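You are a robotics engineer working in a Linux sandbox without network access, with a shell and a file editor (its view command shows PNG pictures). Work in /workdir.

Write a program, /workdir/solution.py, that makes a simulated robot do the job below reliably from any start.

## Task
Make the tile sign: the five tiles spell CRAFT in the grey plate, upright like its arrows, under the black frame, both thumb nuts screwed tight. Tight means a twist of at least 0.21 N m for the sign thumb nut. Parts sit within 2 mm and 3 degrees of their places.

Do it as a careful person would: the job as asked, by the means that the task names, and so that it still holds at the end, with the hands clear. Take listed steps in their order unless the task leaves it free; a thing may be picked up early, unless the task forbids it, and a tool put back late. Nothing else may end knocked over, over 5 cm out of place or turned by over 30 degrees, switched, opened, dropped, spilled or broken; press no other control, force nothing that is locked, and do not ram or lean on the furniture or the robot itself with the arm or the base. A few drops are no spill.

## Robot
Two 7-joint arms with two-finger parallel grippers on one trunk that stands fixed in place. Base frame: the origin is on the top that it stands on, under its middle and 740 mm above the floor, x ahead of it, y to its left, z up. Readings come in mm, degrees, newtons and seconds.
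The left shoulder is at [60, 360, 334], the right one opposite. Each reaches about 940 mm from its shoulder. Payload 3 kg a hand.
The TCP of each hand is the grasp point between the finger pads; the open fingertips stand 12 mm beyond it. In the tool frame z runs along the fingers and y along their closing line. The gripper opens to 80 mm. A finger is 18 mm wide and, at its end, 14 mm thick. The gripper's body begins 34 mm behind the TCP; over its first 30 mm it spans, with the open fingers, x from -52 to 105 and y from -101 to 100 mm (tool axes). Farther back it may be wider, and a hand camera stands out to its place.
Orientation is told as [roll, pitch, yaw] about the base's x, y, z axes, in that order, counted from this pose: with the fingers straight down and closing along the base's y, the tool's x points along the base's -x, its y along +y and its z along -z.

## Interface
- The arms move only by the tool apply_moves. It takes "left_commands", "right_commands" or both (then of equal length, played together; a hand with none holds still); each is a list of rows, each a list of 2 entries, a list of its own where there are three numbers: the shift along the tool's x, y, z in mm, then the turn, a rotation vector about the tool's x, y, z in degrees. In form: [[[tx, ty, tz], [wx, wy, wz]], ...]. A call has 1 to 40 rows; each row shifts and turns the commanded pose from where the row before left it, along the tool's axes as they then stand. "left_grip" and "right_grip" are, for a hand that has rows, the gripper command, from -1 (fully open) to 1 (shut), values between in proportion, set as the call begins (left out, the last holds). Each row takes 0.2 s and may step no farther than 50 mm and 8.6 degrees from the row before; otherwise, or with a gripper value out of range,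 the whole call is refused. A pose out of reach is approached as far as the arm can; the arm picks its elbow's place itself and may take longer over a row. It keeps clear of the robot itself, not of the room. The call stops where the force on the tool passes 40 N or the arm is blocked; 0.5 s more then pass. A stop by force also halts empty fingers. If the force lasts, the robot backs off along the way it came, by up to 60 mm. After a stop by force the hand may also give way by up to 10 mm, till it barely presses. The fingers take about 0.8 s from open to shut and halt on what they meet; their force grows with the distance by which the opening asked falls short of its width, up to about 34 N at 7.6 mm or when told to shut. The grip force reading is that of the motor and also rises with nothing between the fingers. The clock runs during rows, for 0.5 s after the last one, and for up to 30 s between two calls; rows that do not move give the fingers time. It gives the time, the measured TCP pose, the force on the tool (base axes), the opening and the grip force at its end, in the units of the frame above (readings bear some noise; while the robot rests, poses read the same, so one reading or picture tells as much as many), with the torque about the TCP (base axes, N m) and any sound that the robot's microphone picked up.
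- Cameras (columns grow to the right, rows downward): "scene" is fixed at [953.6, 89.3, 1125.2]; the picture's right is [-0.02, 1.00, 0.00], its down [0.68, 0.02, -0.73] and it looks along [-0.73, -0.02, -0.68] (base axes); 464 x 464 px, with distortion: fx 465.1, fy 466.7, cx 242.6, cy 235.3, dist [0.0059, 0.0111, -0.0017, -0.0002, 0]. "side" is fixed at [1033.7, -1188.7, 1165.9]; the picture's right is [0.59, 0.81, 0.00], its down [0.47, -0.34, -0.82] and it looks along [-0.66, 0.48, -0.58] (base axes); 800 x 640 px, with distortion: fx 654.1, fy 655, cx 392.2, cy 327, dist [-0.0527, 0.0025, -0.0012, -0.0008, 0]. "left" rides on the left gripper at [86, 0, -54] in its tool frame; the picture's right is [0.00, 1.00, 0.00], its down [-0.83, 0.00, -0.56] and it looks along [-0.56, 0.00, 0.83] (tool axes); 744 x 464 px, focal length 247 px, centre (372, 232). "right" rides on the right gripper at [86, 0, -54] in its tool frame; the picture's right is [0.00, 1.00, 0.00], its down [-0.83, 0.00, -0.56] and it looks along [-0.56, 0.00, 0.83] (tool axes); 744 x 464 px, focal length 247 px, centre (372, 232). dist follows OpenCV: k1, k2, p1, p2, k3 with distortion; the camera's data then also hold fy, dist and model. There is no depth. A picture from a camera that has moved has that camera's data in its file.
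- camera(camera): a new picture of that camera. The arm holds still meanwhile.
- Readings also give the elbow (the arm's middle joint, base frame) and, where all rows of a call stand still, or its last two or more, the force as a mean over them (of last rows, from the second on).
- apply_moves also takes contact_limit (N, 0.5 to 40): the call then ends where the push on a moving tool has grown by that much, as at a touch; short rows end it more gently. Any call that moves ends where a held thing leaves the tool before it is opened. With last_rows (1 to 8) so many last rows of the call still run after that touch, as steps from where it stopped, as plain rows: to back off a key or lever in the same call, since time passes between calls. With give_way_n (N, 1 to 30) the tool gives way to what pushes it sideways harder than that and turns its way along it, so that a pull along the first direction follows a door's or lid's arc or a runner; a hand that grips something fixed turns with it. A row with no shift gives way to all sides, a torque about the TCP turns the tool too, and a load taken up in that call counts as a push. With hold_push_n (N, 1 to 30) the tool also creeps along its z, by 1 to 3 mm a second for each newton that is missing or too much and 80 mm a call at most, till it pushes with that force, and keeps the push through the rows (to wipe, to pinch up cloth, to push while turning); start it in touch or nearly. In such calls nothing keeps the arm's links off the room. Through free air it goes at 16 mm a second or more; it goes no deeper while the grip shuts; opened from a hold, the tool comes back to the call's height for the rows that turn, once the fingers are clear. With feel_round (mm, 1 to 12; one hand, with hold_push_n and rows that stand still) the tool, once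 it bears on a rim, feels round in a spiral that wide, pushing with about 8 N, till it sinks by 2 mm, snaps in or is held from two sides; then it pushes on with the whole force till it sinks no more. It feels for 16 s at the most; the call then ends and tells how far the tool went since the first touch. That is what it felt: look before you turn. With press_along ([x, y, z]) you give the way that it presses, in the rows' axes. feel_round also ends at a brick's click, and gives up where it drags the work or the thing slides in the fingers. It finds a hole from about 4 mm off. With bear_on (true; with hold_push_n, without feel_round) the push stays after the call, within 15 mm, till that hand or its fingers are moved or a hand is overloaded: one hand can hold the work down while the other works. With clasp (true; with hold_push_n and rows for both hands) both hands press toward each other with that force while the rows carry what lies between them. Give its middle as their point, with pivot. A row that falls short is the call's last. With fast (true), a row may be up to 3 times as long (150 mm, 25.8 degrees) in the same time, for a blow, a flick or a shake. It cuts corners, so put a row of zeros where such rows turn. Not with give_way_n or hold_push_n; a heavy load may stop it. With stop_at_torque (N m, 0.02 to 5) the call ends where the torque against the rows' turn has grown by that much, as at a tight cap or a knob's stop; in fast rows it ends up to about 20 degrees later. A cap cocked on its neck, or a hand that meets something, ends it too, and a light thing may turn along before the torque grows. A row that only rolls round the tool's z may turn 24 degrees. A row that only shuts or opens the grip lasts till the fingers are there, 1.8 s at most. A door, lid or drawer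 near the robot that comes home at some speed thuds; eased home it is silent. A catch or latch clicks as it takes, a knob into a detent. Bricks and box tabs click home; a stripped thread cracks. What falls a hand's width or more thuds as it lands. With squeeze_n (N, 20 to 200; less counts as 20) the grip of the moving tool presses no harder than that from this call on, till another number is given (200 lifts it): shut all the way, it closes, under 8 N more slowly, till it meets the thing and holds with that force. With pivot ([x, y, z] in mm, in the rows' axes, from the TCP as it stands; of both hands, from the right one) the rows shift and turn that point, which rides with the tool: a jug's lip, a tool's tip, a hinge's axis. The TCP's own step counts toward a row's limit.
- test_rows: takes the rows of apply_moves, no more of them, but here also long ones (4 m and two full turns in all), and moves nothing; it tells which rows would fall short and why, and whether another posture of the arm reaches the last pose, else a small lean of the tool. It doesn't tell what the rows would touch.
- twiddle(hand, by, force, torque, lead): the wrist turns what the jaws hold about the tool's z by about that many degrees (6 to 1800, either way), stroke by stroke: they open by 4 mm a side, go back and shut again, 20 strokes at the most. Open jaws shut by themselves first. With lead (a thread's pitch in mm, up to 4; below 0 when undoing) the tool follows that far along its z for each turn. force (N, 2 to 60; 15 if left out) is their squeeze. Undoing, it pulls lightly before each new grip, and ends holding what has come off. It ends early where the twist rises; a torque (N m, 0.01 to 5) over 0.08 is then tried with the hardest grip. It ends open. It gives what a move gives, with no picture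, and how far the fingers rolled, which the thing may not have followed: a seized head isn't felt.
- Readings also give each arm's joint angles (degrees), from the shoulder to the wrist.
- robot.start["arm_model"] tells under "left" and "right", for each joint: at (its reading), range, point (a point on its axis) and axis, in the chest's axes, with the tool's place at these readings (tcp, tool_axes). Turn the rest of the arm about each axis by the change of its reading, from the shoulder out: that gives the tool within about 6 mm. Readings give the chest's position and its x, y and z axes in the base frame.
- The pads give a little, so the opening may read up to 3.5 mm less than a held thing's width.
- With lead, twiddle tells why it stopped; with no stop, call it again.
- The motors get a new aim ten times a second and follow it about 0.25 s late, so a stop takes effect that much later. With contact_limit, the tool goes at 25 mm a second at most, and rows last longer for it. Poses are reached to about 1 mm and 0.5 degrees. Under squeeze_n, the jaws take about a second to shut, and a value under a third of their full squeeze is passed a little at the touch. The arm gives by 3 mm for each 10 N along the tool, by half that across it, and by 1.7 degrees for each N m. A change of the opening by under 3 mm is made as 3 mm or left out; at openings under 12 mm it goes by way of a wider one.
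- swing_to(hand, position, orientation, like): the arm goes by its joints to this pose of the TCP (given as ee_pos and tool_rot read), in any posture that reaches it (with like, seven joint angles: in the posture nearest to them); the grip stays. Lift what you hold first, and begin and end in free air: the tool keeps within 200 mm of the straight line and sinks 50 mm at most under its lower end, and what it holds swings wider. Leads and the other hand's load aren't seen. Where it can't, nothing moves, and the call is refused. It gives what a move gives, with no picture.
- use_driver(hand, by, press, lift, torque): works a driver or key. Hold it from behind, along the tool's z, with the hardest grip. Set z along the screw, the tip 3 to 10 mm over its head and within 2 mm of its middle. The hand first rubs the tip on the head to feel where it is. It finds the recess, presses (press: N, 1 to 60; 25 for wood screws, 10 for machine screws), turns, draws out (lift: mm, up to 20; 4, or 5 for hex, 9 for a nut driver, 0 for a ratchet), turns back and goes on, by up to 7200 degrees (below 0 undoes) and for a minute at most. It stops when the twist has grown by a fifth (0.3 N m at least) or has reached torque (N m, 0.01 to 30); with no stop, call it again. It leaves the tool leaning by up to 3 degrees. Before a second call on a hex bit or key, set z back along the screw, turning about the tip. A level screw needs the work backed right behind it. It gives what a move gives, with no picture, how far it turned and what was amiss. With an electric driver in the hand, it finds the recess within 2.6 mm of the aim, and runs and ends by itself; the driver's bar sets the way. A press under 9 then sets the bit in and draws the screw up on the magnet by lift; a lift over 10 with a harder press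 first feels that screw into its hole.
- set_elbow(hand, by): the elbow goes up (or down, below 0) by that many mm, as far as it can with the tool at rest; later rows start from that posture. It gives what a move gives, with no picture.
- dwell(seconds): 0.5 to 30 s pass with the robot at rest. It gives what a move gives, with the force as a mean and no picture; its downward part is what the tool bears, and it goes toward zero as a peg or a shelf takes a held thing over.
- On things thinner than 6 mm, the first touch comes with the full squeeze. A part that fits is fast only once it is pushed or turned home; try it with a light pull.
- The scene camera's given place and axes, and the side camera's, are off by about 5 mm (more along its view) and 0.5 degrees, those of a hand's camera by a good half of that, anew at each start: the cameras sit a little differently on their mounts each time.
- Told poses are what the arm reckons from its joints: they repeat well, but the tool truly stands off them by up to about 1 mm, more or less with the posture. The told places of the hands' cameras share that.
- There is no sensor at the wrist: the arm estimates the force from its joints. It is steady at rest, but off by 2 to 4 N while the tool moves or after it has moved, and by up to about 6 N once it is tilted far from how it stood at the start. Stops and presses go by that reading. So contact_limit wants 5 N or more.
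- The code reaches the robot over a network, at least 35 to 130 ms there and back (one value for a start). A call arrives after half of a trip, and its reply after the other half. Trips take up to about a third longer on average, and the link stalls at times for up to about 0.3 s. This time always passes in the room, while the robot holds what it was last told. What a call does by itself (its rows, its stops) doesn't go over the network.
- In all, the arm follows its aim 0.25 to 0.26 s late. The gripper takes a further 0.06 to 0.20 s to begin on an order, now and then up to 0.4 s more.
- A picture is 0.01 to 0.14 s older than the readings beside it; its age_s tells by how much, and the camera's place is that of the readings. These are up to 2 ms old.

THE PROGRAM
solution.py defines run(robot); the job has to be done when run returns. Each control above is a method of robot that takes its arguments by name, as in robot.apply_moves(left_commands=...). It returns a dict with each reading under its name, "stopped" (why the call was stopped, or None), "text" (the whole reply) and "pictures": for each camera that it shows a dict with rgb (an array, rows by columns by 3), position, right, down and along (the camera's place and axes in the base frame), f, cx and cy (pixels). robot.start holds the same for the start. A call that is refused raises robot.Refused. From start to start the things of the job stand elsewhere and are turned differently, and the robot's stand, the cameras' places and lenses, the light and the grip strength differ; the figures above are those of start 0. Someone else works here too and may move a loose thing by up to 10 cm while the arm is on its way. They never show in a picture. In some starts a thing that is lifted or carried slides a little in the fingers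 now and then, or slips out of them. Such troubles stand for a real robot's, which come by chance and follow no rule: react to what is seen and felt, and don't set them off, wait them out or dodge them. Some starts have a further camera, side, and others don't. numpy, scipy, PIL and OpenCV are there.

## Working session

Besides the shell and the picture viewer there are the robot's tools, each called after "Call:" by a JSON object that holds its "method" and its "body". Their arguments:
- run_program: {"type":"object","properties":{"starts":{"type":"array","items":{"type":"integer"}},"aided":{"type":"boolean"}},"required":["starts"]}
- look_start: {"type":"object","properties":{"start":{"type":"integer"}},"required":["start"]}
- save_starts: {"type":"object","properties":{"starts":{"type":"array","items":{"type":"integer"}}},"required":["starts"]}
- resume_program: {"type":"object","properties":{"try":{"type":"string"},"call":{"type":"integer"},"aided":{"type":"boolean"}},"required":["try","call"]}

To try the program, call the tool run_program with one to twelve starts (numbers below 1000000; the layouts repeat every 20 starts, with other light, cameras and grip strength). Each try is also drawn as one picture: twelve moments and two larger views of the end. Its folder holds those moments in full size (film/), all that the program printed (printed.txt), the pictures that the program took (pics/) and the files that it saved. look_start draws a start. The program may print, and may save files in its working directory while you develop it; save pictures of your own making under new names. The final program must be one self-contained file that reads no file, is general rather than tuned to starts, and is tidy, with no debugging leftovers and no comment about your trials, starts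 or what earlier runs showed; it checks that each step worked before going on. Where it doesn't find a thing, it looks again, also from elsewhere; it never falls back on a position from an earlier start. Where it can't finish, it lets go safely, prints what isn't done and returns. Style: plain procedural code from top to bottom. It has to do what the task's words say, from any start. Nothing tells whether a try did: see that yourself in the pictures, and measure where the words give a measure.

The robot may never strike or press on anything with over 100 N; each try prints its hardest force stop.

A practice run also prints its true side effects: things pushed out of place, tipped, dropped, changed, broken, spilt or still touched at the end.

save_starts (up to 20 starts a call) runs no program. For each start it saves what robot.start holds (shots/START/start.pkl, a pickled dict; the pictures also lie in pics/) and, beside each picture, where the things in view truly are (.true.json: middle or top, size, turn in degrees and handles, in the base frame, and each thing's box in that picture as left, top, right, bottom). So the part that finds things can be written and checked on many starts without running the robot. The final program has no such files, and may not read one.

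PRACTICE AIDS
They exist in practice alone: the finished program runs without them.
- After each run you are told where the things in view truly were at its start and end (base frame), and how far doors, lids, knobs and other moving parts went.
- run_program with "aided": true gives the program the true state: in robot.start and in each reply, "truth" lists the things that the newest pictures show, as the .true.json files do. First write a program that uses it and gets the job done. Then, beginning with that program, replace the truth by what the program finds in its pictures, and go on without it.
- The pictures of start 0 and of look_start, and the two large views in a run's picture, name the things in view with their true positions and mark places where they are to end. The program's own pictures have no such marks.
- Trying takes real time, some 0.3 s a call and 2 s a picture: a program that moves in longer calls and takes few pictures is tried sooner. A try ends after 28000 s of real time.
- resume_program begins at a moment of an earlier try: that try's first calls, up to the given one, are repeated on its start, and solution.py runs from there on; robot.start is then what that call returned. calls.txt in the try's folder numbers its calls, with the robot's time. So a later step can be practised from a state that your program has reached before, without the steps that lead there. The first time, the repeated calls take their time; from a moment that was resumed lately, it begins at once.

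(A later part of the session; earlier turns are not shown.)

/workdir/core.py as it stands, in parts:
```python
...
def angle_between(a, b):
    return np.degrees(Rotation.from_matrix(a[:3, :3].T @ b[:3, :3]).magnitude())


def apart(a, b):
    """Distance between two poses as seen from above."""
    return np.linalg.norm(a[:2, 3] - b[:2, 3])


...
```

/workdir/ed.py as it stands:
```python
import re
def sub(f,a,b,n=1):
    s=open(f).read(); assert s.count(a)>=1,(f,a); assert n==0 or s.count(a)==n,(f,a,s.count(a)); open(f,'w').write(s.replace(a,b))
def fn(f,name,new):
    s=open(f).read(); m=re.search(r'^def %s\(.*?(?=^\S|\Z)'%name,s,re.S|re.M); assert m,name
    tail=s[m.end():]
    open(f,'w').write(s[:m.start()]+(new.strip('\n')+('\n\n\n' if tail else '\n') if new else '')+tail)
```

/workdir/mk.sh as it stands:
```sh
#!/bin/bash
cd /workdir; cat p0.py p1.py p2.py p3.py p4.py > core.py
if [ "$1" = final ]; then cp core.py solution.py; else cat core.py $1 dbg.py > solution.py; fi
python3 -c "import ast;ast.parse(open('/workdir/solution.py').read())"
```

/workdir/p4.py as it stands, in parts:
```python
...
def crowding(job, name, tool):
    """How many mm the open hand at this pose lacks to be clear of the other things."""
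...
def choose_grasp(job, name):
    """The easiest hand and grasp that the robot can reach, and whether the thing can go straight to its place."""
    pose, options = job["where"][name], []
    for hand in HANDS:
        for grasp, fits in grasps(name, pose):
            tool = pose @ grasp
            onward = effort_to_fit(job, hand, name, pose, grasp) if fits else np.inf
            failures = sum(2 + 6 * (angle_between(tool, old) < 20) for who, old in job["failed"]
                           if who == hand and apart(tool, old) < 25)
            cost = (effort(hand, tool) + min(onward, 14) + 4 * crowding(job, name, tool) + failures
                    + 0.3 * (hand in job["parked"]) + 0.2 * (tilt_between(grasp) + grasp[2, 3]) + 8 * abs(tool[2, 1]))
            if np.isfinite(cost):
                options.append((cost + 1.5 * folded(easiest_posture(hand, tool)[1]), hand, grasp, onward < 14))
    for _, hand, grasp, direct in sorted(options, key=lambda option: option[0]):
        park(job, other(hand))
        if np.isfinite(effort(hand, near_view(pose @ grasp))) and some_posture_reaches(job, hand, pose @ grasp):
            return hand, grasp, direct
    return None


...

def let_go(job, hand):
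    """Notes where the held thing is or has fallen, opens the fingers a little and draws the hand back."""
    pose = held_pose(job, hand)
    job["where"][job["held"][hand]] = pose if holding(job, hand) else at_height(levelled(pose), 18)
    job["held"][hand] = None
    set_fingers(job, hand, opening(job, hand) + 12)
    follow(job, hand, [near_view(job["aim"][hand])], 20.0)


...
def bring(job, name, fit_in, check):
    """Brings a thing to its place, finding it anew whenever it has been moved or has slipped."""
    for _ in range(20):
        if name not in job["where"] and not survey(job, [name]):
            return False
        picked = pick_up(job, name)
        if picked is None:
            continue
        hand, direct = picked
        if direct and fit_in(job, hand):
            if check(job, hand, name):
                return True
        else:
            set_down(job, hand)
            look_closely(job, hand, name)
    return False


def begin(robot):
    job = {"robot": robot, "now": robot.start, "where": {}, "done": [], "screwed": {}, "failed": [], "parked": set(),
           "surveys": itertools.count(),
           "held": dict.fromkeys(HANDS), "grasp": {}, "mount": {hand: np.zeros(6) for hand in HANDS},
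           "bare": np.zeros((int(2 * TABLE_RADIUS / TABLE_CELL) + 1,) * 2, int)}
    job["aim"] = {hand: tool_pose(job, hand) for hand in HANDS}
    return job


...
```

```bash
cd /workdir && sed -n '105,120p;222,262p' runs/035_start27/printed.txt | cut -c1-200
```

```text
  #84 130s l apply T[301.2 286.9 66.2|8.2 t10.5] w65.9 q [  18   18   17  151  142  -22 -100] E [214 284 612] F [1.0, -0.8, -0.1] M0.18 G0  
  spot  C v85 [302.17 296.46  14.63] 25 = P[303.0 296.7 14.5|7.6 t9.9] 
  #87 132s l apply T[302.6 287.6 66.1|7.7 t9.8] w65.9 q [  17   17   17  152  142  -22 -101] E [213 286 613] F [0.1, -0.2, 0.1] M0.07 G0  
  #89 133s l apply T[302.5 294.4 31.9|7.8 t9.8] w65.9 q [ 27  22   9 152 133 -16 -90] E [230 260 595] F [-0.4, -0.8, 0.9] M0.05 G0  
  #90 135s l apply T[303.1 294.8 20.0|7.8 t9.7] w66.1 q [ 31  24   5 152 130 -14 -87] E [232 247 588] F [0.2, -0.9, 0.8] M0.17 G0  STOP stopped in row 4 (left hand): the force on the tool changed by a
  #91 136s l apply T[302.5 295.8 20.6|7.7 t10.1] w53.3 q [ 32  24   4 152 130 -13 -86] E [230 245 588] F [0.6, -0.5, -0.1] M0.08 G33 [] 
 pick_up  = (left True) 
 >lay_tile  left
   #92 138s l apply T[302.4 295.5 134.9|7.7 t10.1] w53.3 q [   0    5   29  151  157  -31 -123] E [160 320 642] F [0.2, -0.8, -2.2] M-0.10 G33  
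   #93 REFUSED swing_to it found no way there; nothing moved
   #94 REFUSED swing_to it found no way there; nothing moved
   #95 140s l swing T[456.9 212.9 134.7|-62.0 t21.4] w53.3 q [ -20   13   54  144  112  -16 -149] E [196 338 630] F [0.3, -1.0, 0.0] M0.01 G33  
   #96 REFUSED swing_to it found no way there; nothing moved
   #97 141s l swing T[494.5 127.1 137.3|-97.3 t28.5] w53.3 q [ -14   17   51  142   87   -6 -156] E [212 331 622] F [-0.6, -0.5, -0.2] M0.12 G33  
   #98 143s l swing T[479.3 42.2 135.0|-136.3 t29.4] w53.3 q [  -6   18   45  140   57    6 -160] E [217 317 617] F [-0.2, 0.1, -0.8] M0.09 G32  
   #99 146s l swing T[389.9 -50.1 134.8|83.1 t0.1] w53.3 q [ -12   32   62  130  -43   43 -196] E [271 329 582] F [1.0, -1.3, 0.0] M-0.03 G33  
  #163 210s l apply T[404.8 64.8 135.0|-96.8 t0.2] w65.2 q [ 11   6  29 146  -6  29 -52] E [156 301 641] F [-0.5, -0.5, -0.9] M0.03 G0  
  #164 214s l swing T[281.4 446.9 135.1|-91.8 t0.1] w65.2 q [  66   16  -98  157 -147  -30   26] E [165 323 641] F [0.0, 0.1, 0.2] M-0.01 G0  
  #166 215s l apply T[281.2 447.0 66.1|-91.6 t0.1] w65.2 q [  22   17  -57  160 -127  -18    2] E [211 375 623] F [0.5, 0.0, -0.4] M0.11 G0  
  spot  F v167 [281.51 446.79  20.79] 25 = P[285.9 446.8 25.3|88.4 t0.0] 
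  #169 217s l apply T[285.7 447.3 66.4|-91.6 t0.1] w65.2 q [  22   18  -57  159 -127  -18    3] E [214 372 622] F [1.2, -0.5, -0.2] M0.14 G0  
  #171 218s l apply T[285.8 446.7 42.8|-91.6 t0.1] w65.2 q [   5   18  -42  161 -115  -13  -11] E [219 401 616] F [0.8, -0.1, 0.1] M0.00 G0  
  #172 219s l apply T[286.3 446.8 28.4|-91.6 t0.1] w65.2 q [ -17   17  -22  162 -111   -7  -18] E [210 438 614] F [0.4, 0.0, 0.6] M0.12 G0  
  #173 221s l apply T[286.4 446.7 28.5|-91.6 t0.1] w53.3 q [ -17   17  -22  162 -112   -7  -18] E [210 438 614] F [0.6, -0.1, 0.4] M0.13 G33 [] 
 pick_up  = (left True) 
 >lay_tile  left
   #174 223s l apply T[285.8 446.4 134.9|-91.6 t0.1] w53.3 q [  64   18  -96  156 -144  -31   24] E [172 317 638] F [0.8, 0.3, -0.4] M-0.04 G33  
   #175 REFUSED swing_to it found no way there; nothing moved
   #176 REFUSED swing_to it found no way there; nothing moved
   #177 224s l swing T[408.0 363.9 135.0|-95.7 t15.0] w53.3 q [  72   16  -87  152 -121  -22   18] E [167 297 636] F [0.2, -1.1, -1.2] M-0.06 G33  
   #178 REFUSED swing_to it found no way there; nothing moved
   #179 225s l swing T[452.6 317.3 135.4|-96.4 t20.4] w53.3 q [  73   18  -80  149 -110  -18   15] E [170 277 630] F [0.3, 0.3, -0.3] M-0.03 G33  
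   #180 REFUSED swing_to it found no way there; nothing moved
  sight_load  left T[411.4 122.6 66.0|-97.0 t0.0] = False 
 lay_tile  = False 
 >set_down  left
  #181 REFUSED swing_to it found no way there; nothing moved
  #182 REFUSED swing_to it found no way there; nothing moved
  #183 227s l swing T[527.8 283.3 135.2|-97.9 t27.6] w53.3 q [ 58  15 -57 146 -82  -4  -8] E [184 291 628] F [1.2, 0.6, -0.2] M-0.02 G33  
  #184 228s l swing T[566.4 255.3 135.3|-96.9 t26.9] w53.3 q [ 48  15 -40 142 -55   7 -29] E [195 288 623] F [1.4, 0.5, 0.0] M0.13 G33  
  #185 230s l swing T[529.5 149.5 135.2|-96.4 t0.0] w53.3 q [ 22  13   2 135  -1  32 -72] E [200 300 623] F [0.4, 0.5, 0.3] M0.03 G33  
  #187 232s l apply T[530.1 149.7 65.8|-96.4 t0.1] w53.3 q [ 22  23   2 134  -2  23 -71] E [243 283 593] F [0.3, -1.1, -0.2] M0.08 G33  
  #188 233s l apply T[529.9 149.8 29.2|-96.4 t0.1] w53.3 q [ 22  28   2 132  -3  19 -70] E [266 274 572] F [1.0, 0.2, 0.3] M0.22 G33  
   #189 235s l apply T[529.9 149.9 16.0|-96.4 t0.1] w53.3 q [ 22  31   2 132  -3  18 -70] E [274 271 564] F [0.4, 0.3, 0.7] M-0.01 G33  STOP stopped in row 7 (left hand): the force on the tool changed
  sink  left 10.15 = 5.85 
   #190 236s l apply T[530.0 149.7 16.0|-96.4 t0.1] w53.3 q [ 22  31   2 132  -3  18 -70] E [274 271 564] F [0.4, 0.7, 0.4] M0.01 G33  STOP stopped in row 2 (left hand): the force on the tool changed 
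  sink  left 10.15 = 5.85 
  #191 236s l apply T[530.0 149.7 15.9|-96.4 t0.1] w65.2 q [ 22  31   2 132  -3  18 -70] E [274 271 564] F [0.1, 0.8, 0.2] M0.03 G0  
  #192 238s l apply T[530.1 150.1 66.2|-96.4 t0.1] w65.2 q [ 21  23   2 134  -3  23 -70] E [244 285 593] F [0.0, -0.2, 0.4] M0.00 G0  
 set_down  = None 
 spot  F v193 [530.02 149.84  12.85] 25 = P[529.5 149.9 10.7|83.4 t0.0] 
 >pick_up  F
  choose_grasp  F = (left T[0.0 0.0 3.5|180.0 t0.0] True) 
  #195 239s l apply T[530.0 149.9 65.8|-96.4 t0.1] w65.2 q [ 21  23   3 134  -3  23 -70] E [244 284 593] F [-0.1, 0.0, 0.5] M0.00 G0  
  #197 240s l apply T[530.0 149.9 65.8|-96.4 t0.1] w65.2 q [ 21  23   3 134  -3  23 -70] E [244 284 593] F [0.0, 0.0, 0.5] M0.00 G0  
  spot  F v198 [529.51 149.85  10.73] 25 = P[529.5 149.4 10.4|83.6 t0.0] 
  #200 242s l apply T[530.0 149.9 65.8|-96.4 t0.1] w65.2 q [ 21  23   3 134  -3  23 -70] E [244 284 593] F [-0.1, -0.1, 0.6] M0.00 G0  
```

```bash
cd /workdir && python3 an.py 033 035 && ./seg 033_start14 '>bring  frame' '>bring  first' 200 | grep -v '^ *#[0-9]* [0-9]*s . apply' | head -70
```

```text
033_start1 R:refused*3 | A:refused*3 | T:down | frame:sink0.4,sink0.2 | first:sink2.9 | t-first:tw*3 | second:sink2.4 | t-second:tw*2
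033_start13 C:refused*3,!see_in_hand | R:!see_in_hand | A:!see_in_hand | F:refused*3,!see_in_hand | T:!see_in_hand | frame:sink-0.1,sink0.4 | first:sink8.0,sink3.1,!see_on_stud,!check_nut,sink2.4 | t-first:tw*2 | second:sink3.0 | t-second:tw*2
033_start14 R:!see_in_hand | A:!see_in_hand | F:refused*3 | frame:!see_frame_in_hand,!lay_frame,down,sink3.0,sink4.6,sink-0.2,sink-0.4 | first:sink3.0 | t-first:tw*5 | second:sink2.9 | t-second:tw*4
033_start16 R:!see_in_hand | A:!see_in_hand | T:!see_in_hand | frame:sink-0.2,sink0.5 | first:sink3.0 | t-first:tw*13 | second:sink6.0,sink7.6,sink1.8 | t-second:tw*3
033_start17 A:!see_in_hand | F:refused*3,!see_in_hand | T:!see_in_hand | frame:sink0.2,sink0.1 | first:sink2.7 | t-first:tw*7 | second:sink2.9 | t-second:tw*4
033_start18 C:!see_in_hand | R:!see_in_hand | A:!see_in_hand | F:refused*3,!see_in_hand | frame:sink4.3,sink0.2,sink0.0 | first:!see_in_hand,sink2.9 | t-first:tw*7,!see_plate*2 | second:repick,unseen*3,repick,survey,repick,unseen*3,repick,survey,repick*3,unseen*2,repick,survey
033_start20 C:!see_in_hand | R:!see_in_hand | A:!see_in_hand*2,!lay_tile,down,DROP,unseen*3,repick,survey,repick,down,DROP,unseen*3,repick,survey,!lay_tile,down,DROP,!lay_tile,!see_in_hand | F:down,!see_in_hand | T:down | frame:sink4.2,sink-0.1,sink-0.4 | first:refused*3,sink2.9 | t-first:tw*2 | second:sink2.5 | t-second:tw
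033_start6 R:!see_in_hand | F:refused | T:!see_in_hand | frame:sink0.1,sink0.3 | first:sink3.1 | t-first:tw*5 | second:unseen,repick,sink2.9 | t-second:tw
035_start22 C:!see_in_hand*2 | R:!see_in_hand | A:DROP,!lay_tile,down,!see_in_hand | T:!lay_tile,down,!see_in_hand | frame:sink0.2,sink1.2 | first:refused*2,sink3.2 | t-first:tw*2 | second:repick,STOP[ stopped in row 6 (right hand): the arm was blocke],repick*4,refused*3,sink2.6 | t-second:tw
035_start23 ready:!calibrate | R:!see_in_hand | F:!see_in_hand | T:!see_plate | frame:sink0.5,sink0.4 | first:DROP,!set_nut,down,sink3.0 | t-first:tw*3 | second:sink2.7 | t-second:tw
035_start24 C:refused*2,!see_in_hand | R:!see_in_hand | frame:sink0.3,sink0.2 | first:sink3.5 | t-first:tw*4 | second:refused*3,sink2.2 | t-second:tw
035_start25 frame:sink-0.2,sink0.0 | first:repick,survey,sink2.7 | t-first:tw*5 | second:sink3.4 | t-second:tw*2
035_start27 C:DROP,!lay_tile,down,repick*3,refused*3 | F:refused*4,!lay_tile,down,refused*2 | frame:sink4.3,sink4.8,sink-0.0,sink0.1 | first:repick*2,sink2.5 | t-first:tw*8 | second:sink2.6 | t-second:tw*4
035_start28 R:!see_in_hand | F:refused*2 | frame:sink0.4,sink0.1 | first:sink2.8 | t-first:tw*4 | second:repick,sink3.2 | t-second:tw
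035_start38 C:!see_in_hand | R:!see_in_hand | A:!see_in_hand | F:refused*2,!see_in_hand | frame:sink0.3,sink0.4 | first:repick*4,unseen,down,sink3.1,sink2.9 | t-first:tw*5 | second:repick,sink2.4 | t-second:tw*3
035_start40 C:!see_in_hand | R:!see_in_hand | F:down,!see_in_hand | T:down | frame:sink-0.1,sink0.3 | first:refused*3,sink2.5 | t-first:tw*2 | second:sink2.5 | t-second:tw
>bring  frame  
 >pick_up  frame
  choose_grasp  frame = (left T[0.0 33.2 2.0|180.0 t0.0] True) 
  #164 227s l swing T[430.6 -59.6 134.5|-17.2 t0.2] w31.2 q [ 48  19   1 125   0  36  32] F [-0.3, -0.9, 0.5] G0  
  spot  frame v165 [430.94 -59.54  28.58] 25 = P[432.7 -56.7 25.7|72.8 t0.0] 
  #166 230s l swing T[400.9 -47.1 134.9|-107.2 t0.1] w31.2 q [ 46  15   4 131  -2  34 -56] F [0.3, 0.2, 1.3] G0  
 pick_up  = (left True) 
 >lay_frame  left
  #176 243s r swing T[288.6 -305.7 134.6|83.9 t0.1] w80.1 q [ -78  -14   81  157 -150  -29   72] F [1.9, -0.6, 0.3] G0  
  see_plate  v179 = True P[253.1 -84.4 11.0|-96.6 t0.0]
  see_frame_in_hand  left = True T[-2.2 31.5 2.3|-179.9 t0.4]P[251.3 -82.4 63.2|83.1 t0.4][([254.0, -85.0, 19.0], -97.0, 0), ([253.0, -84.0, 61.0], -97.0, 0)]
  see_frame_in_hand  left = False T[-2.2 31.5 2.3|-179.9 t0.4]P[252.7 -84.3 52.3|83.4 t0.1][([254.0, -85.0, 19.0], -97.0, 0), ([254.0, -86.0, 50.0], -97.0, 0)]
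 lay_frame  = False 
 >set_down  left
  sink  left 25.02 = 2.98 
 set_down  = None 
 >pick_up  frame
   #193 262s l swing T[429.9 390.0 540.0|0.2 t0.4] w30.0 q [ -4 -32   0 119   0  92  -4] F [0.2, -0.9, 0.9] G0  
  choose_grasp  frame = (right T[0.0 -33.2 2.0|-0.0 t0.0] True) 
  #197 270s r swing T[432.9 -57.6 134.7|163.0 t0.1] w31.2 q [  34    9    4  141   -1   30 -123] F [1.0, -0.8, 0.2] G0  
  spot  frame v198 [433.04 -57.33  25.84] 25 = P[434.2 -60.2 25.9|72.9 t0.0] 
  #199 273s r swing T[465.7 -69.8 134.5|72.8 t0.0] w31.2 q [ 36  11  -1 138   0  31 -37] F [-0.9, -0.4, 1.0] G0  
 pick_up  = (right True) 
 >lay_frame  right
  #209 284s l swing T[291.7 115.2 134.5|-96.5 t0.1] w79.5 q [ 46 -11   0 168   0  24 -50] F [-0.4, -0.3, 0.2] G0  
  see_plate  v212 = True P[254.2 -84.5 10.9|-96.3 t0.0]
  see_frame_in_hand  right = True T[0.3 -33.4 2.3|-0.2 t0.1]P[253.7 -85.7 63.1|84.0 t0.2][([254.0, -85.0, 19.0], -97.0, 0), ([254.0, -85.0, 60.0], -96.0, 0)]
  see_frame_in_hand  right = True T[-0.0 -33.3 2.4|-0.2 t0.0]P[254.4 -84.1 51.5|83.7 t0.3][([254.0, -85.0, 19.0], -97.0, 0), ([254.0, -84.0, 49.0], -96.0, 0)]
  sink  right 41.31 = 4.59 
  see_plate  v227 = True P[254.2 -84.4 10.9|-96.3 t0.0]
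  see_frame_in_hand  right = True T[0.2 -33.9 2.7|-0.2 t0.2]P[253.7 -85.0 63.0|83.8 t0.1][([254.0, -85.0, 19.0], -97.0, 0), ([254.0, -84.0, 61.0], -96.0, 1)]
  see_frame_in_hand  right = True T[-0.6 -33.3 2.7|-0.3 t0.1]P[254.8 -84.1 51.0|84.0 t0.2][([254.0, -85.0, 19.0], -97.0, 0), ([255.0, -84.0, 49.0], -96.0, 0)]
  sink  right 41.53 = -0.23 
  see_frame_in_hand  right = True T[-1.3 -33.3 2.5|-0.3 t0.2]P[254.6 -83.9 38.9|83.7 t0.1][([254.0, -85.0, 19.0], -97.0, 0), ([254.0, -85.0, 36.0], -96.0, 0)]
  sink  right 33.50 8 = -0.40 
 lay_frame  = True 
  #242 315s l swing T[429.7 389.8 539.6|0.3 t0.2] w79.5 q [ -4 -32   0 119   0  93  -4] F [-1.1, 0.0, 0.1] G0  
  #244 319s r swing T[254.0 -84.6 135.0|173.8 t0.2] w30.0 q [  53  -11    2  168    1   24 -119] F [1.1, -2.2, 1.1] G0  
  spot  frame v245 [253.97 -83.88  30.65] 25 = P[253.8 -85.0 26.9|83.5 t0.0] 
 check_frame  right frame = True 
bring  = True 
>bring  first nut  
```

```bash
cd /workdir && cat > e71.py <<'EOF'
from ed import *
sub('p4.py','''        let_go(job, hand)
        return None
    job["failed"].pop()
    return hand, direct
''','''        let_go(job, hand)
        return None
    return hand, direct
''')
sub('p4.py','''            failures = sum(2 + 6 * (angle_between(tool, old) < 20) for who, old in job["failed"]
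                           if who == hand and apart(tool, old) < 25)
''','''            repeats = sum(2 + 6 * (angle_between(tool, old) < 20) for who, old in job["tried"]
                          if who == hand and apart(tool, old) < 25)
''')
sub('p4.py','4 * crowding(job, name, tool) + failures','4 * crowding(job, name, tool) + repeats')
sub('p4.py','job["failed"]','job["tried"]',0)
sub('p4.py','"failed": []','"tried": []')
sub('p4.py','''has been moved or has slipped."""
    for _ in range(20):
''','''has been moved or has slipped."""
    job["tried"].clear()
    for _ in range(20):
''')
EOF
python3 e71.py && ./mk.sh && grep -n "failed\|tried" core.py && awk 'length>120' core.py | wc -l
```

```text
877:            repeats = sum(2 + 6 * (angle_between(tool, old) < 20) for who, old in job["tried"]
960:    job["tried"].append((hand, old @ grasp))
969:        job["tried"].pop()
1357:    job["tried"].clear()
1375:    job = {"robot": robot, "now": robot.start, "where": {}, "done": [], "screwed": {}, "tried": [], "parked": set(),
4
```

Call:
{"method": "run_program", "body": {"starts": [121,126,129,130,131,132,135,139], "aided": false}}

```text
start 121: the program ran to its end; ended at 574 s after 397 calls; force stops 0; side effects: none; picture: runs/036_start121/film.png
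truly, at the start (base frame, mm): sign plate middle [388.0, -65.0, 19.0], turned 91.0 degrees; purple letter tile middle [259.0, -363.0, 20.0], turned 89.0 degrees; green letter tile middle [257.0, -453.0, 20.0], turned 179.0 degrees; yellow letter tile middle [349.0, -365.0, 20.0], turned 89.0 degrees; red letter tile middle [320.0, 186.0, 20.0], turned 14.0 degrees; blue letter tile middle [298.0, 273.0, 20.0], turned 104.0 degrees; sign frame middle [234.0, -89.0, 23.0], turned 93.0 degrees; sign thumb nut middle [360.0, -477.0, 16.0], turned -134.0 degrees; sign thumb nut middle [405.0, 316.0, 16.0], turned -116.0 degrees; right tile board middle [353.0, 241.0, 8.0], turned 104.0 degrees
truly, at the end (base frame, mm): sign plate middle [389.0, -66.0, 19.0], turned 91.0 degrees; purple letter tile middle [385.0, 50.0, 16.0], turned 91.0 degrees; green letter tile middle [388.0, -66.0, 16.0], turned 91.0 degrees; yellow letter tile middle [390.0, -124.0, 16.0], turned 91.0 degrees; red letter tile middle [391.0, -182.0, 16.0], turned 91.0 degrees; blue letter tile middle [387.0, -8.0, 16.0], turned 91.0 degrees; sign frame middle [388.0, -66.0, 24.0], turned 91.0 degrees; sign thumb nut middle [393.0, -226.0, 34.0], turned 87.0 degrees; sign thumb nut middle [385.0, 94.0, 34.0], turned 152.0 degrees; first print browser page middle [287.0, 642.0, 553.0], turned to -44.0 degrees (shut -55.0, open 55.0); second print browser page middle [304.0, 707.0, 553.0], turned to -36.0 degrees (shut -55.0, open 55.0)
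truly, parts that move: first print browser page turns from -55 (shut) to 55 (open) degrees: -44 at the start, -44 to -44 on the way, -44 at the end; second print browser page turns from -55 (shut) to 55 (open) degrees: -36 at the start, -36 to -36 on the way, -36 at the end
                                                                                                                                                                                                                                                                                                                                                                                                                                                                                                                                                                                                                                                                                                                                                                                                                                                                                                                                                                                                                                                                                                                                                                                                                                                                                                                                                                                                                                                                                                                                                                                                                                                                                                                                                                                                                                                                                                                                                                                                                                                                                                                                                                                                            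                                                                                                                                                                                                                                                                  
END ['C', 'R', 'A', 'F', 'T', 'frame', 'first nut', 'second nut'] {'first nut': 1, 'second nut': -1} 397 calls 671 s

start 126: the program ran to its end; ended at 514 s after 343 calls; force stops 0; side effects: none; picture: runs/036_start126/film.png
truly, at the start (base frame, mm): sign plate middle [435.0, 12.0, 19.0], turned 100.0 degrees; purple letter tile middle [262.0, -245.0, 20.0], turned 68.0 degrees; green letter tile middle [228.0, -328.0, 20.0], turned 158.0 degrees; yellow letter tile middle [345.0, -279.0, 20.0], turned 68.0 degrees; red letter tile middle [290.0, 288.0, 20.0], turned -3.0 degrees; blue letter tile middle [295.0, 378.0, 20.0], turned 87.0 degrees; sign frame middle [266.0, 18.0, 23.0], turned 82.0 degrees; sign thumb nut middle [332.0, -368.0, 16.0], turned -37.0 degrees; sign thumb nut middle [421.0, 298.0, 16.0], turned 47.0 degrees; right tile board middle [338.0, 330.0, 8.0], turned 87.0 degrees; left tile board middle [286.0, -304.0, 8.0], turned 68.0 degrees; frame rest board middle [266.0, 18.0, 10.0], turned 82.0 degrees
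truly, at the end (base frame, mm): sign plate middle [436.0, 11.0, 19.0], turned 100.0 degrees; purple letter tile middle [417.0, 125.0, 16.0], turned 99.0 degrees; green letter tile middle [436.0, 11.0, 16.0], turned 99.0 degrees; yellow letter tile middle [446.0, -46.0, 16.0], turned 100.0 degrees; red letter tile middle [455.0, -103.0, 16.0], turned 100.0 degrees; blue letter tile middle [427.0, 68.0, 16.0], turned 99.0 degrees; sign frame middle [435.0, 11.0, 24.0], turned 100.0 degrees; sign thumb nut middle [463.0, -147.0, 34.0], turned -78.0 degrees; sign thumb nut middle [410.0, 169.0, 34.0], turned -128.0 degrees; first print browser page middle [287.0, 742.0, 553.0], turned to -44.0 degrees (shut -55.0, open 55.0); second print browser page middle [304.0, 807.0, 553.0], turned to -36.0 degrees (shut -55.0, open 55.0)
truly, parts that move: first print browser page turns from -55 (shut) to 55 (open) degrees: -44 at the start, -44 to -44 on the way, -44 at the end; second print browser page turns from -55 (shut) to 55 (open) degrees: -36 at the start, -36 to -36 on the way, -36 at the end
                                                                                                                                                                                                                                                                                                                                                                                                                                                                                                                                                                                                                                                                                                                                                                                                                                                                                                                                                                                                                                                                                                                                                                                                                                                                                                                                    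                                                                                                                                                                                                                                                                                                                                                                                                                                                                                                                                                                                                                                                                                                                                                                                                                                                                                                                                                                                                                                                                                                                                          
END ['C', 'R', 'A', 'F', 'T', 'frame', 'first nut', 'second nut'] {'first nut': 1, 'second nut': -1} 343 calls 660 s

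start 129: the program ran to its end; ended at 716 s after 560 calls; force stops 1, the hardest at 40 N; side effects: none; picture: runs/036_start129/film.png
truly, at the start (base frame, mm): sign plate middle [399.0, 38.0, 19.0], turned 87.0 degrees; purple letter tile middle [271.0, -271.0, 20.0], turned 116.0 degrees; green letter tile middle [310.0, -352.0, 20.0], turned -154.0 degrees; yellow letter tile middle [352.0, -231.0, 20.0], turned 116.0 degrees; red letter tile middle [288.0, 308.0, 20.0], turned -10.0 degrees; blue letter tile middle [303.0, 397.0, 20.0], turned 80.0 degrees; sign frame middle [274.0, 44.0, 23.0], turned 89.0 degrees; sign thumb nut middle [369.0, -381.0, 12.0], turned -143.0 degrees; sign thumb nut middle [351.0, 325.0, 16.0], turned 61.0 degrees; right tile board middle [339.0, 345.0, 8.0], turned 80.0 degrees
truly, at the end (base frame, mm): 
truly, parts that move: first print browser page turns from -55 (shut) to 55 (open) degrees: -44 at the start, -44 to -44 on the way, -44 at the end; second print browser page turns from -55 (shut) to 55 (open) degrees: -36 at the start, -36 to -36 on the way, -36 at the end
                                                                                                                                                                                                                                                                                                                                                                                                                                                                                                                                                                                                                                                                                                                                                                                                                                                                                                                                                                                                                                                                                                                                                                                                                                                                     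                                                                                                                                                                                                                                                                                                                                                                                                                                                                                                                                                                                                                                                                                                                                                                                                                                                                                                                                                                                                                                                                                                                                                                                                                                        
END ['C', 'R', 'A', 'F', 'T', 'frame', 'first nut'] {'first nut': -1} 560 calls 782 s

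start 130: the program ran to its end; ended at 525 s after 351 calls; force stops 0; side effects: none; picture: runs/036_start130/film.png
truly, at the start (base frame, mm): sign plate middle [404.0, 119.0, 19.0], turned 92.0 degrees; purple letter tile middle [242.0, -182.0, 20.0], turned 108.0 degrees; green letter tile middle [270.0, -267.0, 20.0], turned -162.0 degrees; yellow letter tile middle [328.0, -154.0, 20.0], turned 108.0 degrees; red letter tile middle [284.0, 428.0, 20.0], turned -9.0 degrees; blue letter tile middle [299.0, 517.0, 20.0], turned 81.0 degrees; sign frame middle [239.0, 126.0, 23.0], turned 95.0 degrees; sign thumb nut middle [405.0, 391.0, 16.0], turned 45.0 degrees; right tile board middle [336.0, 466.0, 8.0], turned 81.0 degrees; first print browser page middle [287.0, 842.0, 553.0], turned to -44.0 degrees (shut -55.0, open 55.0)
truly, at the end (base frame, mm): sign plate middle [405.0, 119.0, 19.0], turned 92.0 degrees; purple letter tile middle [400.0, 236.0, 16.0], turned 92.0 degrees; green letter tile middle [405.0, 120.0, 16.0], turned 92.0 degrees; yellow letter tile middle [407.0, 62.0, 16.0], turned 92.0 degrees; red letter tile middle [409.0, 3.0, 16.0], turned 92.0 degrees; blue letter tile middle [403.0, 177.0, 16.0], turned 92.0 degrees; sign frame middle [404.0, 120.0, 24.0], turned 92.0 degrees; sign thumb nut middle [411.0, -40.0, 34.0], turned 159.0 degrees; sign thumb nut middle [399.0, 279.0, 34.0], turned -79.0 degrees
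truly, parts that move: first print browser page turns from -55 (shut) to 55 (open) degrees: -44 at the start, -44 to -44 on the way, -44 at the end
                                                                                                                                                                                                                                                                                                                                                                                                                                                                                                                                                                                                                                                                                                                                                                                                                                                                                                                                                                                                                                                                                                                                                                                                                                                                                                                                                                                                                                                                                                                                                                                                                                                                                                                                                                                                                                                                                                                                                                                                                                                                                                                                                                                                                                                                                                                                           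                                                                                                                                   
END ['C', 'R', 'A', 'F', 'T', 'frame', 'first nut', 'second nut'] {'first nut': 1, 'second nut': -1} 351 calls 674 s

start 131: the program ran to its end; ended at 522 s after 364 calls; force stops 0; side effects: none; picture: runs/036_start131/film.png
truly, at the start (base frame, mm): sign plate middle [403.0, 73.0, 19.0], turned 98.0 degrees; purple letter tile middle [275.0, -203.0, 20.0], turned 78.0 degrees; green letter tile middle [257.0, -291.0, 20.0], turned 168.0 degrees; yellow letter tile middle [363.0, -222.0, 20.0], turned 78.0 degrees; red letter tile middle [285.0, 347.0, 20.0], turned -4.0 degrees; blue letter tile middle [292.0, 437.0, 20.0], turned 86.0 degrees; sign frame middle [252.0, 64.0, 23.0], turned 86.0 degrees; sign thumb nut middle [318.0, -316.0, 16.0], turned 2.0 degrees; sign thumb nut middle [374.0, 395.0, 16.0], turned -19.0 degrees; right tile board middle [333.0, 389.0, 8.0], turned 86.0 degrees; frame rest board middle [252.0, 64.0, 10.0], turned 86.0 degrees; left tile board middle [310.0, -257.0, 8.0], turned 78.0 degrees
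truly, at the end (base frame, mm): sign plate middle [402.0, 74.0, 19.0], turned 97.0 degrees; purple letter tile middle [388.0, 188.0, 16.0], turned 97.0 degrees; green letter tile middle [402.0, 73.0, 16.0], turned 97.0 degrees; yellow letter tile middle [409.0, 16.0, 16.0], turned 97.0 degrees; red letter tile middle [417.0, -42.0, 16.0], turned 97.0 degrees; blue letter tile middle [395.0, 131.0, 16.0], turned 97.0 degrees; sign frame middle [402.0, 74.0, 24.0], turned 97.0 degrees; sign thumb nut middle [422.0, -85.0, 34.0], turned -47.0 degrees; sign thumb nut middle [382.0, 232.0, 34.0], turned -164.0 degrees; first print browser page middle [287.0, 792.0, 553.0], turned to -44.0 degrees (shut -55.0, open 55.0)
truly, parts that move: first print browser page turns from -55 (shut) to 55 (open) degrees: -44 at the start, -44 to -44 on the way, -44 at the end
                                                                                                                                                                                                                                                                                                                                                                                                                                                                                                                                                                                                                                                                                                                                                                                                                                                                                                                                                                                                                                                                                                                                                                                                                                                                                                                                                                                                                                                                                                                                                                                  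                                                                                                                                                                                                                                                                                                                                                                                                                                                                                                                                                                                                                                                                                                                                                                                                                                                                                            
END ['C', 'R', 'A', 'F', 'T', 'frame', 'first nut', 'second nut'] {'first nut': 1, 'second nut': -1} 364 calls 686 s

start 132: the program ran to its end; ended at 504 s after 336 calls; force stops 0; side effects: none; picture: runs/036_start132/film.png
truly, at the start (base frame, mm): sign plate middle [400.0, 124.0, 19.0], turned 86.0 degrees; purple letter tile middle [278.0, -145.0, 20.0], turned 82.0 degrees; green letter tile middle [265.0, -234.0, 20.0], turned 172.0 degrees; yellow letter tile middle [367.0, -158.0, 20.0], turned 82.0 degrees; red letter tile middle [285.0, 385.0, 20.0], turned 0.0 degrees; blue letter tile middle [285.0, 475.0, 20.0], turned 90.0 degrees; sign frame middle [244.0, 114.0, 23.0], turned 93.0 degrees; sign thumb nut middle [341.0, -274.0, 16.0], turned -147.0 degrees; sign thumb nut middle [373.0, 442.0, 16.0], turned 136.0 degrees; right tile board middle [330.0, 430.0, 8.0],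 turned 90.0 degrees; frame rest board middle [244.0, 114.0, 10.0], turned 93.0 degrees
truly, at the end (base frame, mm): sign plate middle [400.0, 126.0, 19.0], turned 86.0 degrees; purple letter tile middle [409.0, 242.0, 16.0], turned 86.0 degrees; green letter tile middle [400.0, 126.0, 16.0], turned 86.0 degrees; yellow letter tile middle [396.0, 68.0, 16.0], turned 86.0 degrees; red letter tile middle [391.0, 10.0, 16.0], turned 86.0 degrees; blue letter tile middle [405.0, 184.0, 16.0], turned 86.0 degrees; sign frame middle [400.0, 127.0, 24.0], turned 85.0 degrees; sign thumb nut middle [388.0, -34.0, 34.0], turned 166.0 degrees; sign thumb nut middle [413.0, 285.0, 34.0], turned 7.0 degrees
                                                                                                                                                                                                                                                                                                                                                                                                                                                                                                                                                                                                                                                                                                                                                                                                                                                                                                                                                                                                                                                                                                                                                                                                                                                                                                                                                                                                                                                                                                                                                                                                                                                                                                                                                        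                                                                                                                                                                                                                                                                                                                                                                                                                                                                                                                                                                                                                                                                                                                      
END ['C', 'R', 'A', 'F', 'T', 'frame', 'first nut', 'second nut'] {'first nut': 1, 'second nut': -1} 336 calls 617 s

start 135: the program ran to its end; ended at 522 s after 349 calls; force stops 0; side effects: none; picture: runs/036_start135/film.png
truly, at the start (base frame, mm): sign plate middle [240.0, -69.0, 19.0], turned 98.0 degrees; purple letter tile middle [397.0, 193.0, 20.0], turned -83.0 degrees; green letter tile middle [386.0, 283.0, 20.0], turned 7.0 degrees; yellow letter tile middle [308.0, 182.0, 20.0], turned -83.0 degrees; red letter tile middle [364.0, -325.0, 20.0], turned -176.0 degrees; blue letter tile middle [370.0, -415.0, 20.0], turned -86.0 degrees; sign frame middle [434.0, -67.0, 23.0], turned -79.0 degrees; sign thumb nut middle [282.0, 313.0, 16.0], turned 106.0 degrees; sign thumb nut middle [258.0, -342.0, 16.0], turned -170.0 degrees; right tile board middle [322.0, -373.0, 8.0], turned -86.0 degrees; frame rest board middle [434.0, -67.0, 10.0], turned -79.0 degrees
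truly, at the end (base frame, mm): sign plate middle [241.0, -71.0, 19.0], turned 98.0 degrees; purple letter tile middle [226.0, 44.0, 16.0], turned 98.0 degrees; green letter tile middle [241.0, -71.0, 16.0], turned 98.0 degrees; yellow letter tile middle [248.0, -128.0, 16.0], turned 98.0 degrees; red letter tile middle [256.0, -186.0, 16.0], turned 98.0 degrees; blue letter tile middle [233.0, -14.0, 16.0], turned 98.0 degrees; sign frame middle [241.0, -71.0, 24.0], turned -83.0 degrees; sign thumb nut middle [220.0, 88.0, 34.0], turned 22.0 degrees; sign thumb nut middle [262.0, -230.0, 34.0], turned 164.0 degrees; first print browser page middle [363.0, -792.0, 553.0], turned to -44.0 degrees (shut -55.0, open 55.0)
truly, parts that move: first print browser page turns from -55 (shut) to 55 (open) degrees: -44 at the start, -44 to -44 on the way, -44 at the end
                                                                                                                                                                                                                                                                                                                                                                                                                                                                                                                                                                                                                                                                                                                                                                                                                                                                                                                                                                                                                                                                                                                                                                                                                                                                                                                                                                                                                                                                                                                                                                             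                                                                                                                                                                                                                                                                                                                                                                                                                                                                                                                                                                                                                                                                                                                                                                                                                                                                                                 
END ['C', 'R', 'A', 'F', 'T', 'frame', 'first nut', 'second nut'] {'first nut': 1, 'second nut': -1} 349 calls 675 s

start 139: the program ran to its end; ended at 598 s after 410 calls; force stops 0; side effects: none; picture: runs/036_start139/film.png
truly, at the start (base frame, mm): sign plate middle [389.0, -78.0, 19.0], turned 93.0 degrees; purple letter tile middle [256.0, -334.0, 20.0], turned 95.0 degrees; green letter tile middle [265.0, -424.0, 20.0], turned -175.0 degrees; yellow letter tile middle [346.0, -326.0, 20.0], turned 95.0 degrees; red letter tile middle [275.0, 168.0, 20.0], turned -1.0 degrees; blue letter tile middle [277.0, 258.0, 20.0], turned 89.0 degrees; sign frame middle [265.0, -75.0, 23.0], turned 90.0 degrees; sign thumb nut middle [270.0, -279.0, 11.0], turned -179.0 degrees; sign thumb nut middle [356.0, 189.0, 16.0], turned -128.0 degrees; right tile board middle [321.0, 213.0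, 8.0], turned 89.0 degrees; left tile board middle [305.0, -375.0, 8.0], turned 95.0 degrees; frame rest board middle [265.0, -75.0, 10.0], turned 90.0 degrees
truly, at the end (base frame, mm): sign plate middle [388.0, -78.0, 19.0], turned 93.0 degrees; purple letter tile middle [381.0, 37.0, 16.0], turned 93.0 degrees; green letter tile middle [388.0, -79.0, 16.0], turned 93.0 degrees; yellow letter tile middle [391.0, -136.0, 16.0], turned 93.0 degrees; red letter tile middle [395.0, -194.0, 16.0], turned 93.0 degrees; blue letter tile middle [385.0, -20.0, 16.0], turned 93.0 degrees; sign frame middle [387.0, -78.0, 24.0], turned 93.0 degrees; sign thumb nut middle [397.0, -238.0, 34.0], turned -179.0 degrees; sign thumb nut middle [379.0, 81.0, 34.0], turned 44.0 degrees; first print browser page middle [287.0, 642.0, 553.0], turned to -44.0 degrees (shut -55.0, open 55.0); second print browser page middle [304.0, 707.0, 553.0], turned to -36.0 degrees (shut -55.0, open 55.0)
truly, parts that move: first print browser page turns from -55 (shut) to 55 (open) degrees: -44 at the start, -44 to -44 on the way, -44 at the end; second print browser page turns from -55 (shut) to 55 (open) degrees: -36 at the start, -36 to -36 on the way, -36 at the end
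                                                                                                                                                                                                                                                                                                                                                                                                                                                                                                                                                                                                                                                                                                                                                                                                                                                                                                                                                                                                                                                                                                                                                                                                                                                                                                                                                                                                                                                                                                                                                                                                                                                                                                                                                                                                                                                                                                                                                                                                                                                                                                                                                                                                                                                                                                                                                                                                                                                                              
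END ['C', 'R', 'A', 'F', 'T', 'frame', 'first nut', 'second nut'] {'first nut': 1, 'second nut': -1} 410 calls 732 s
```

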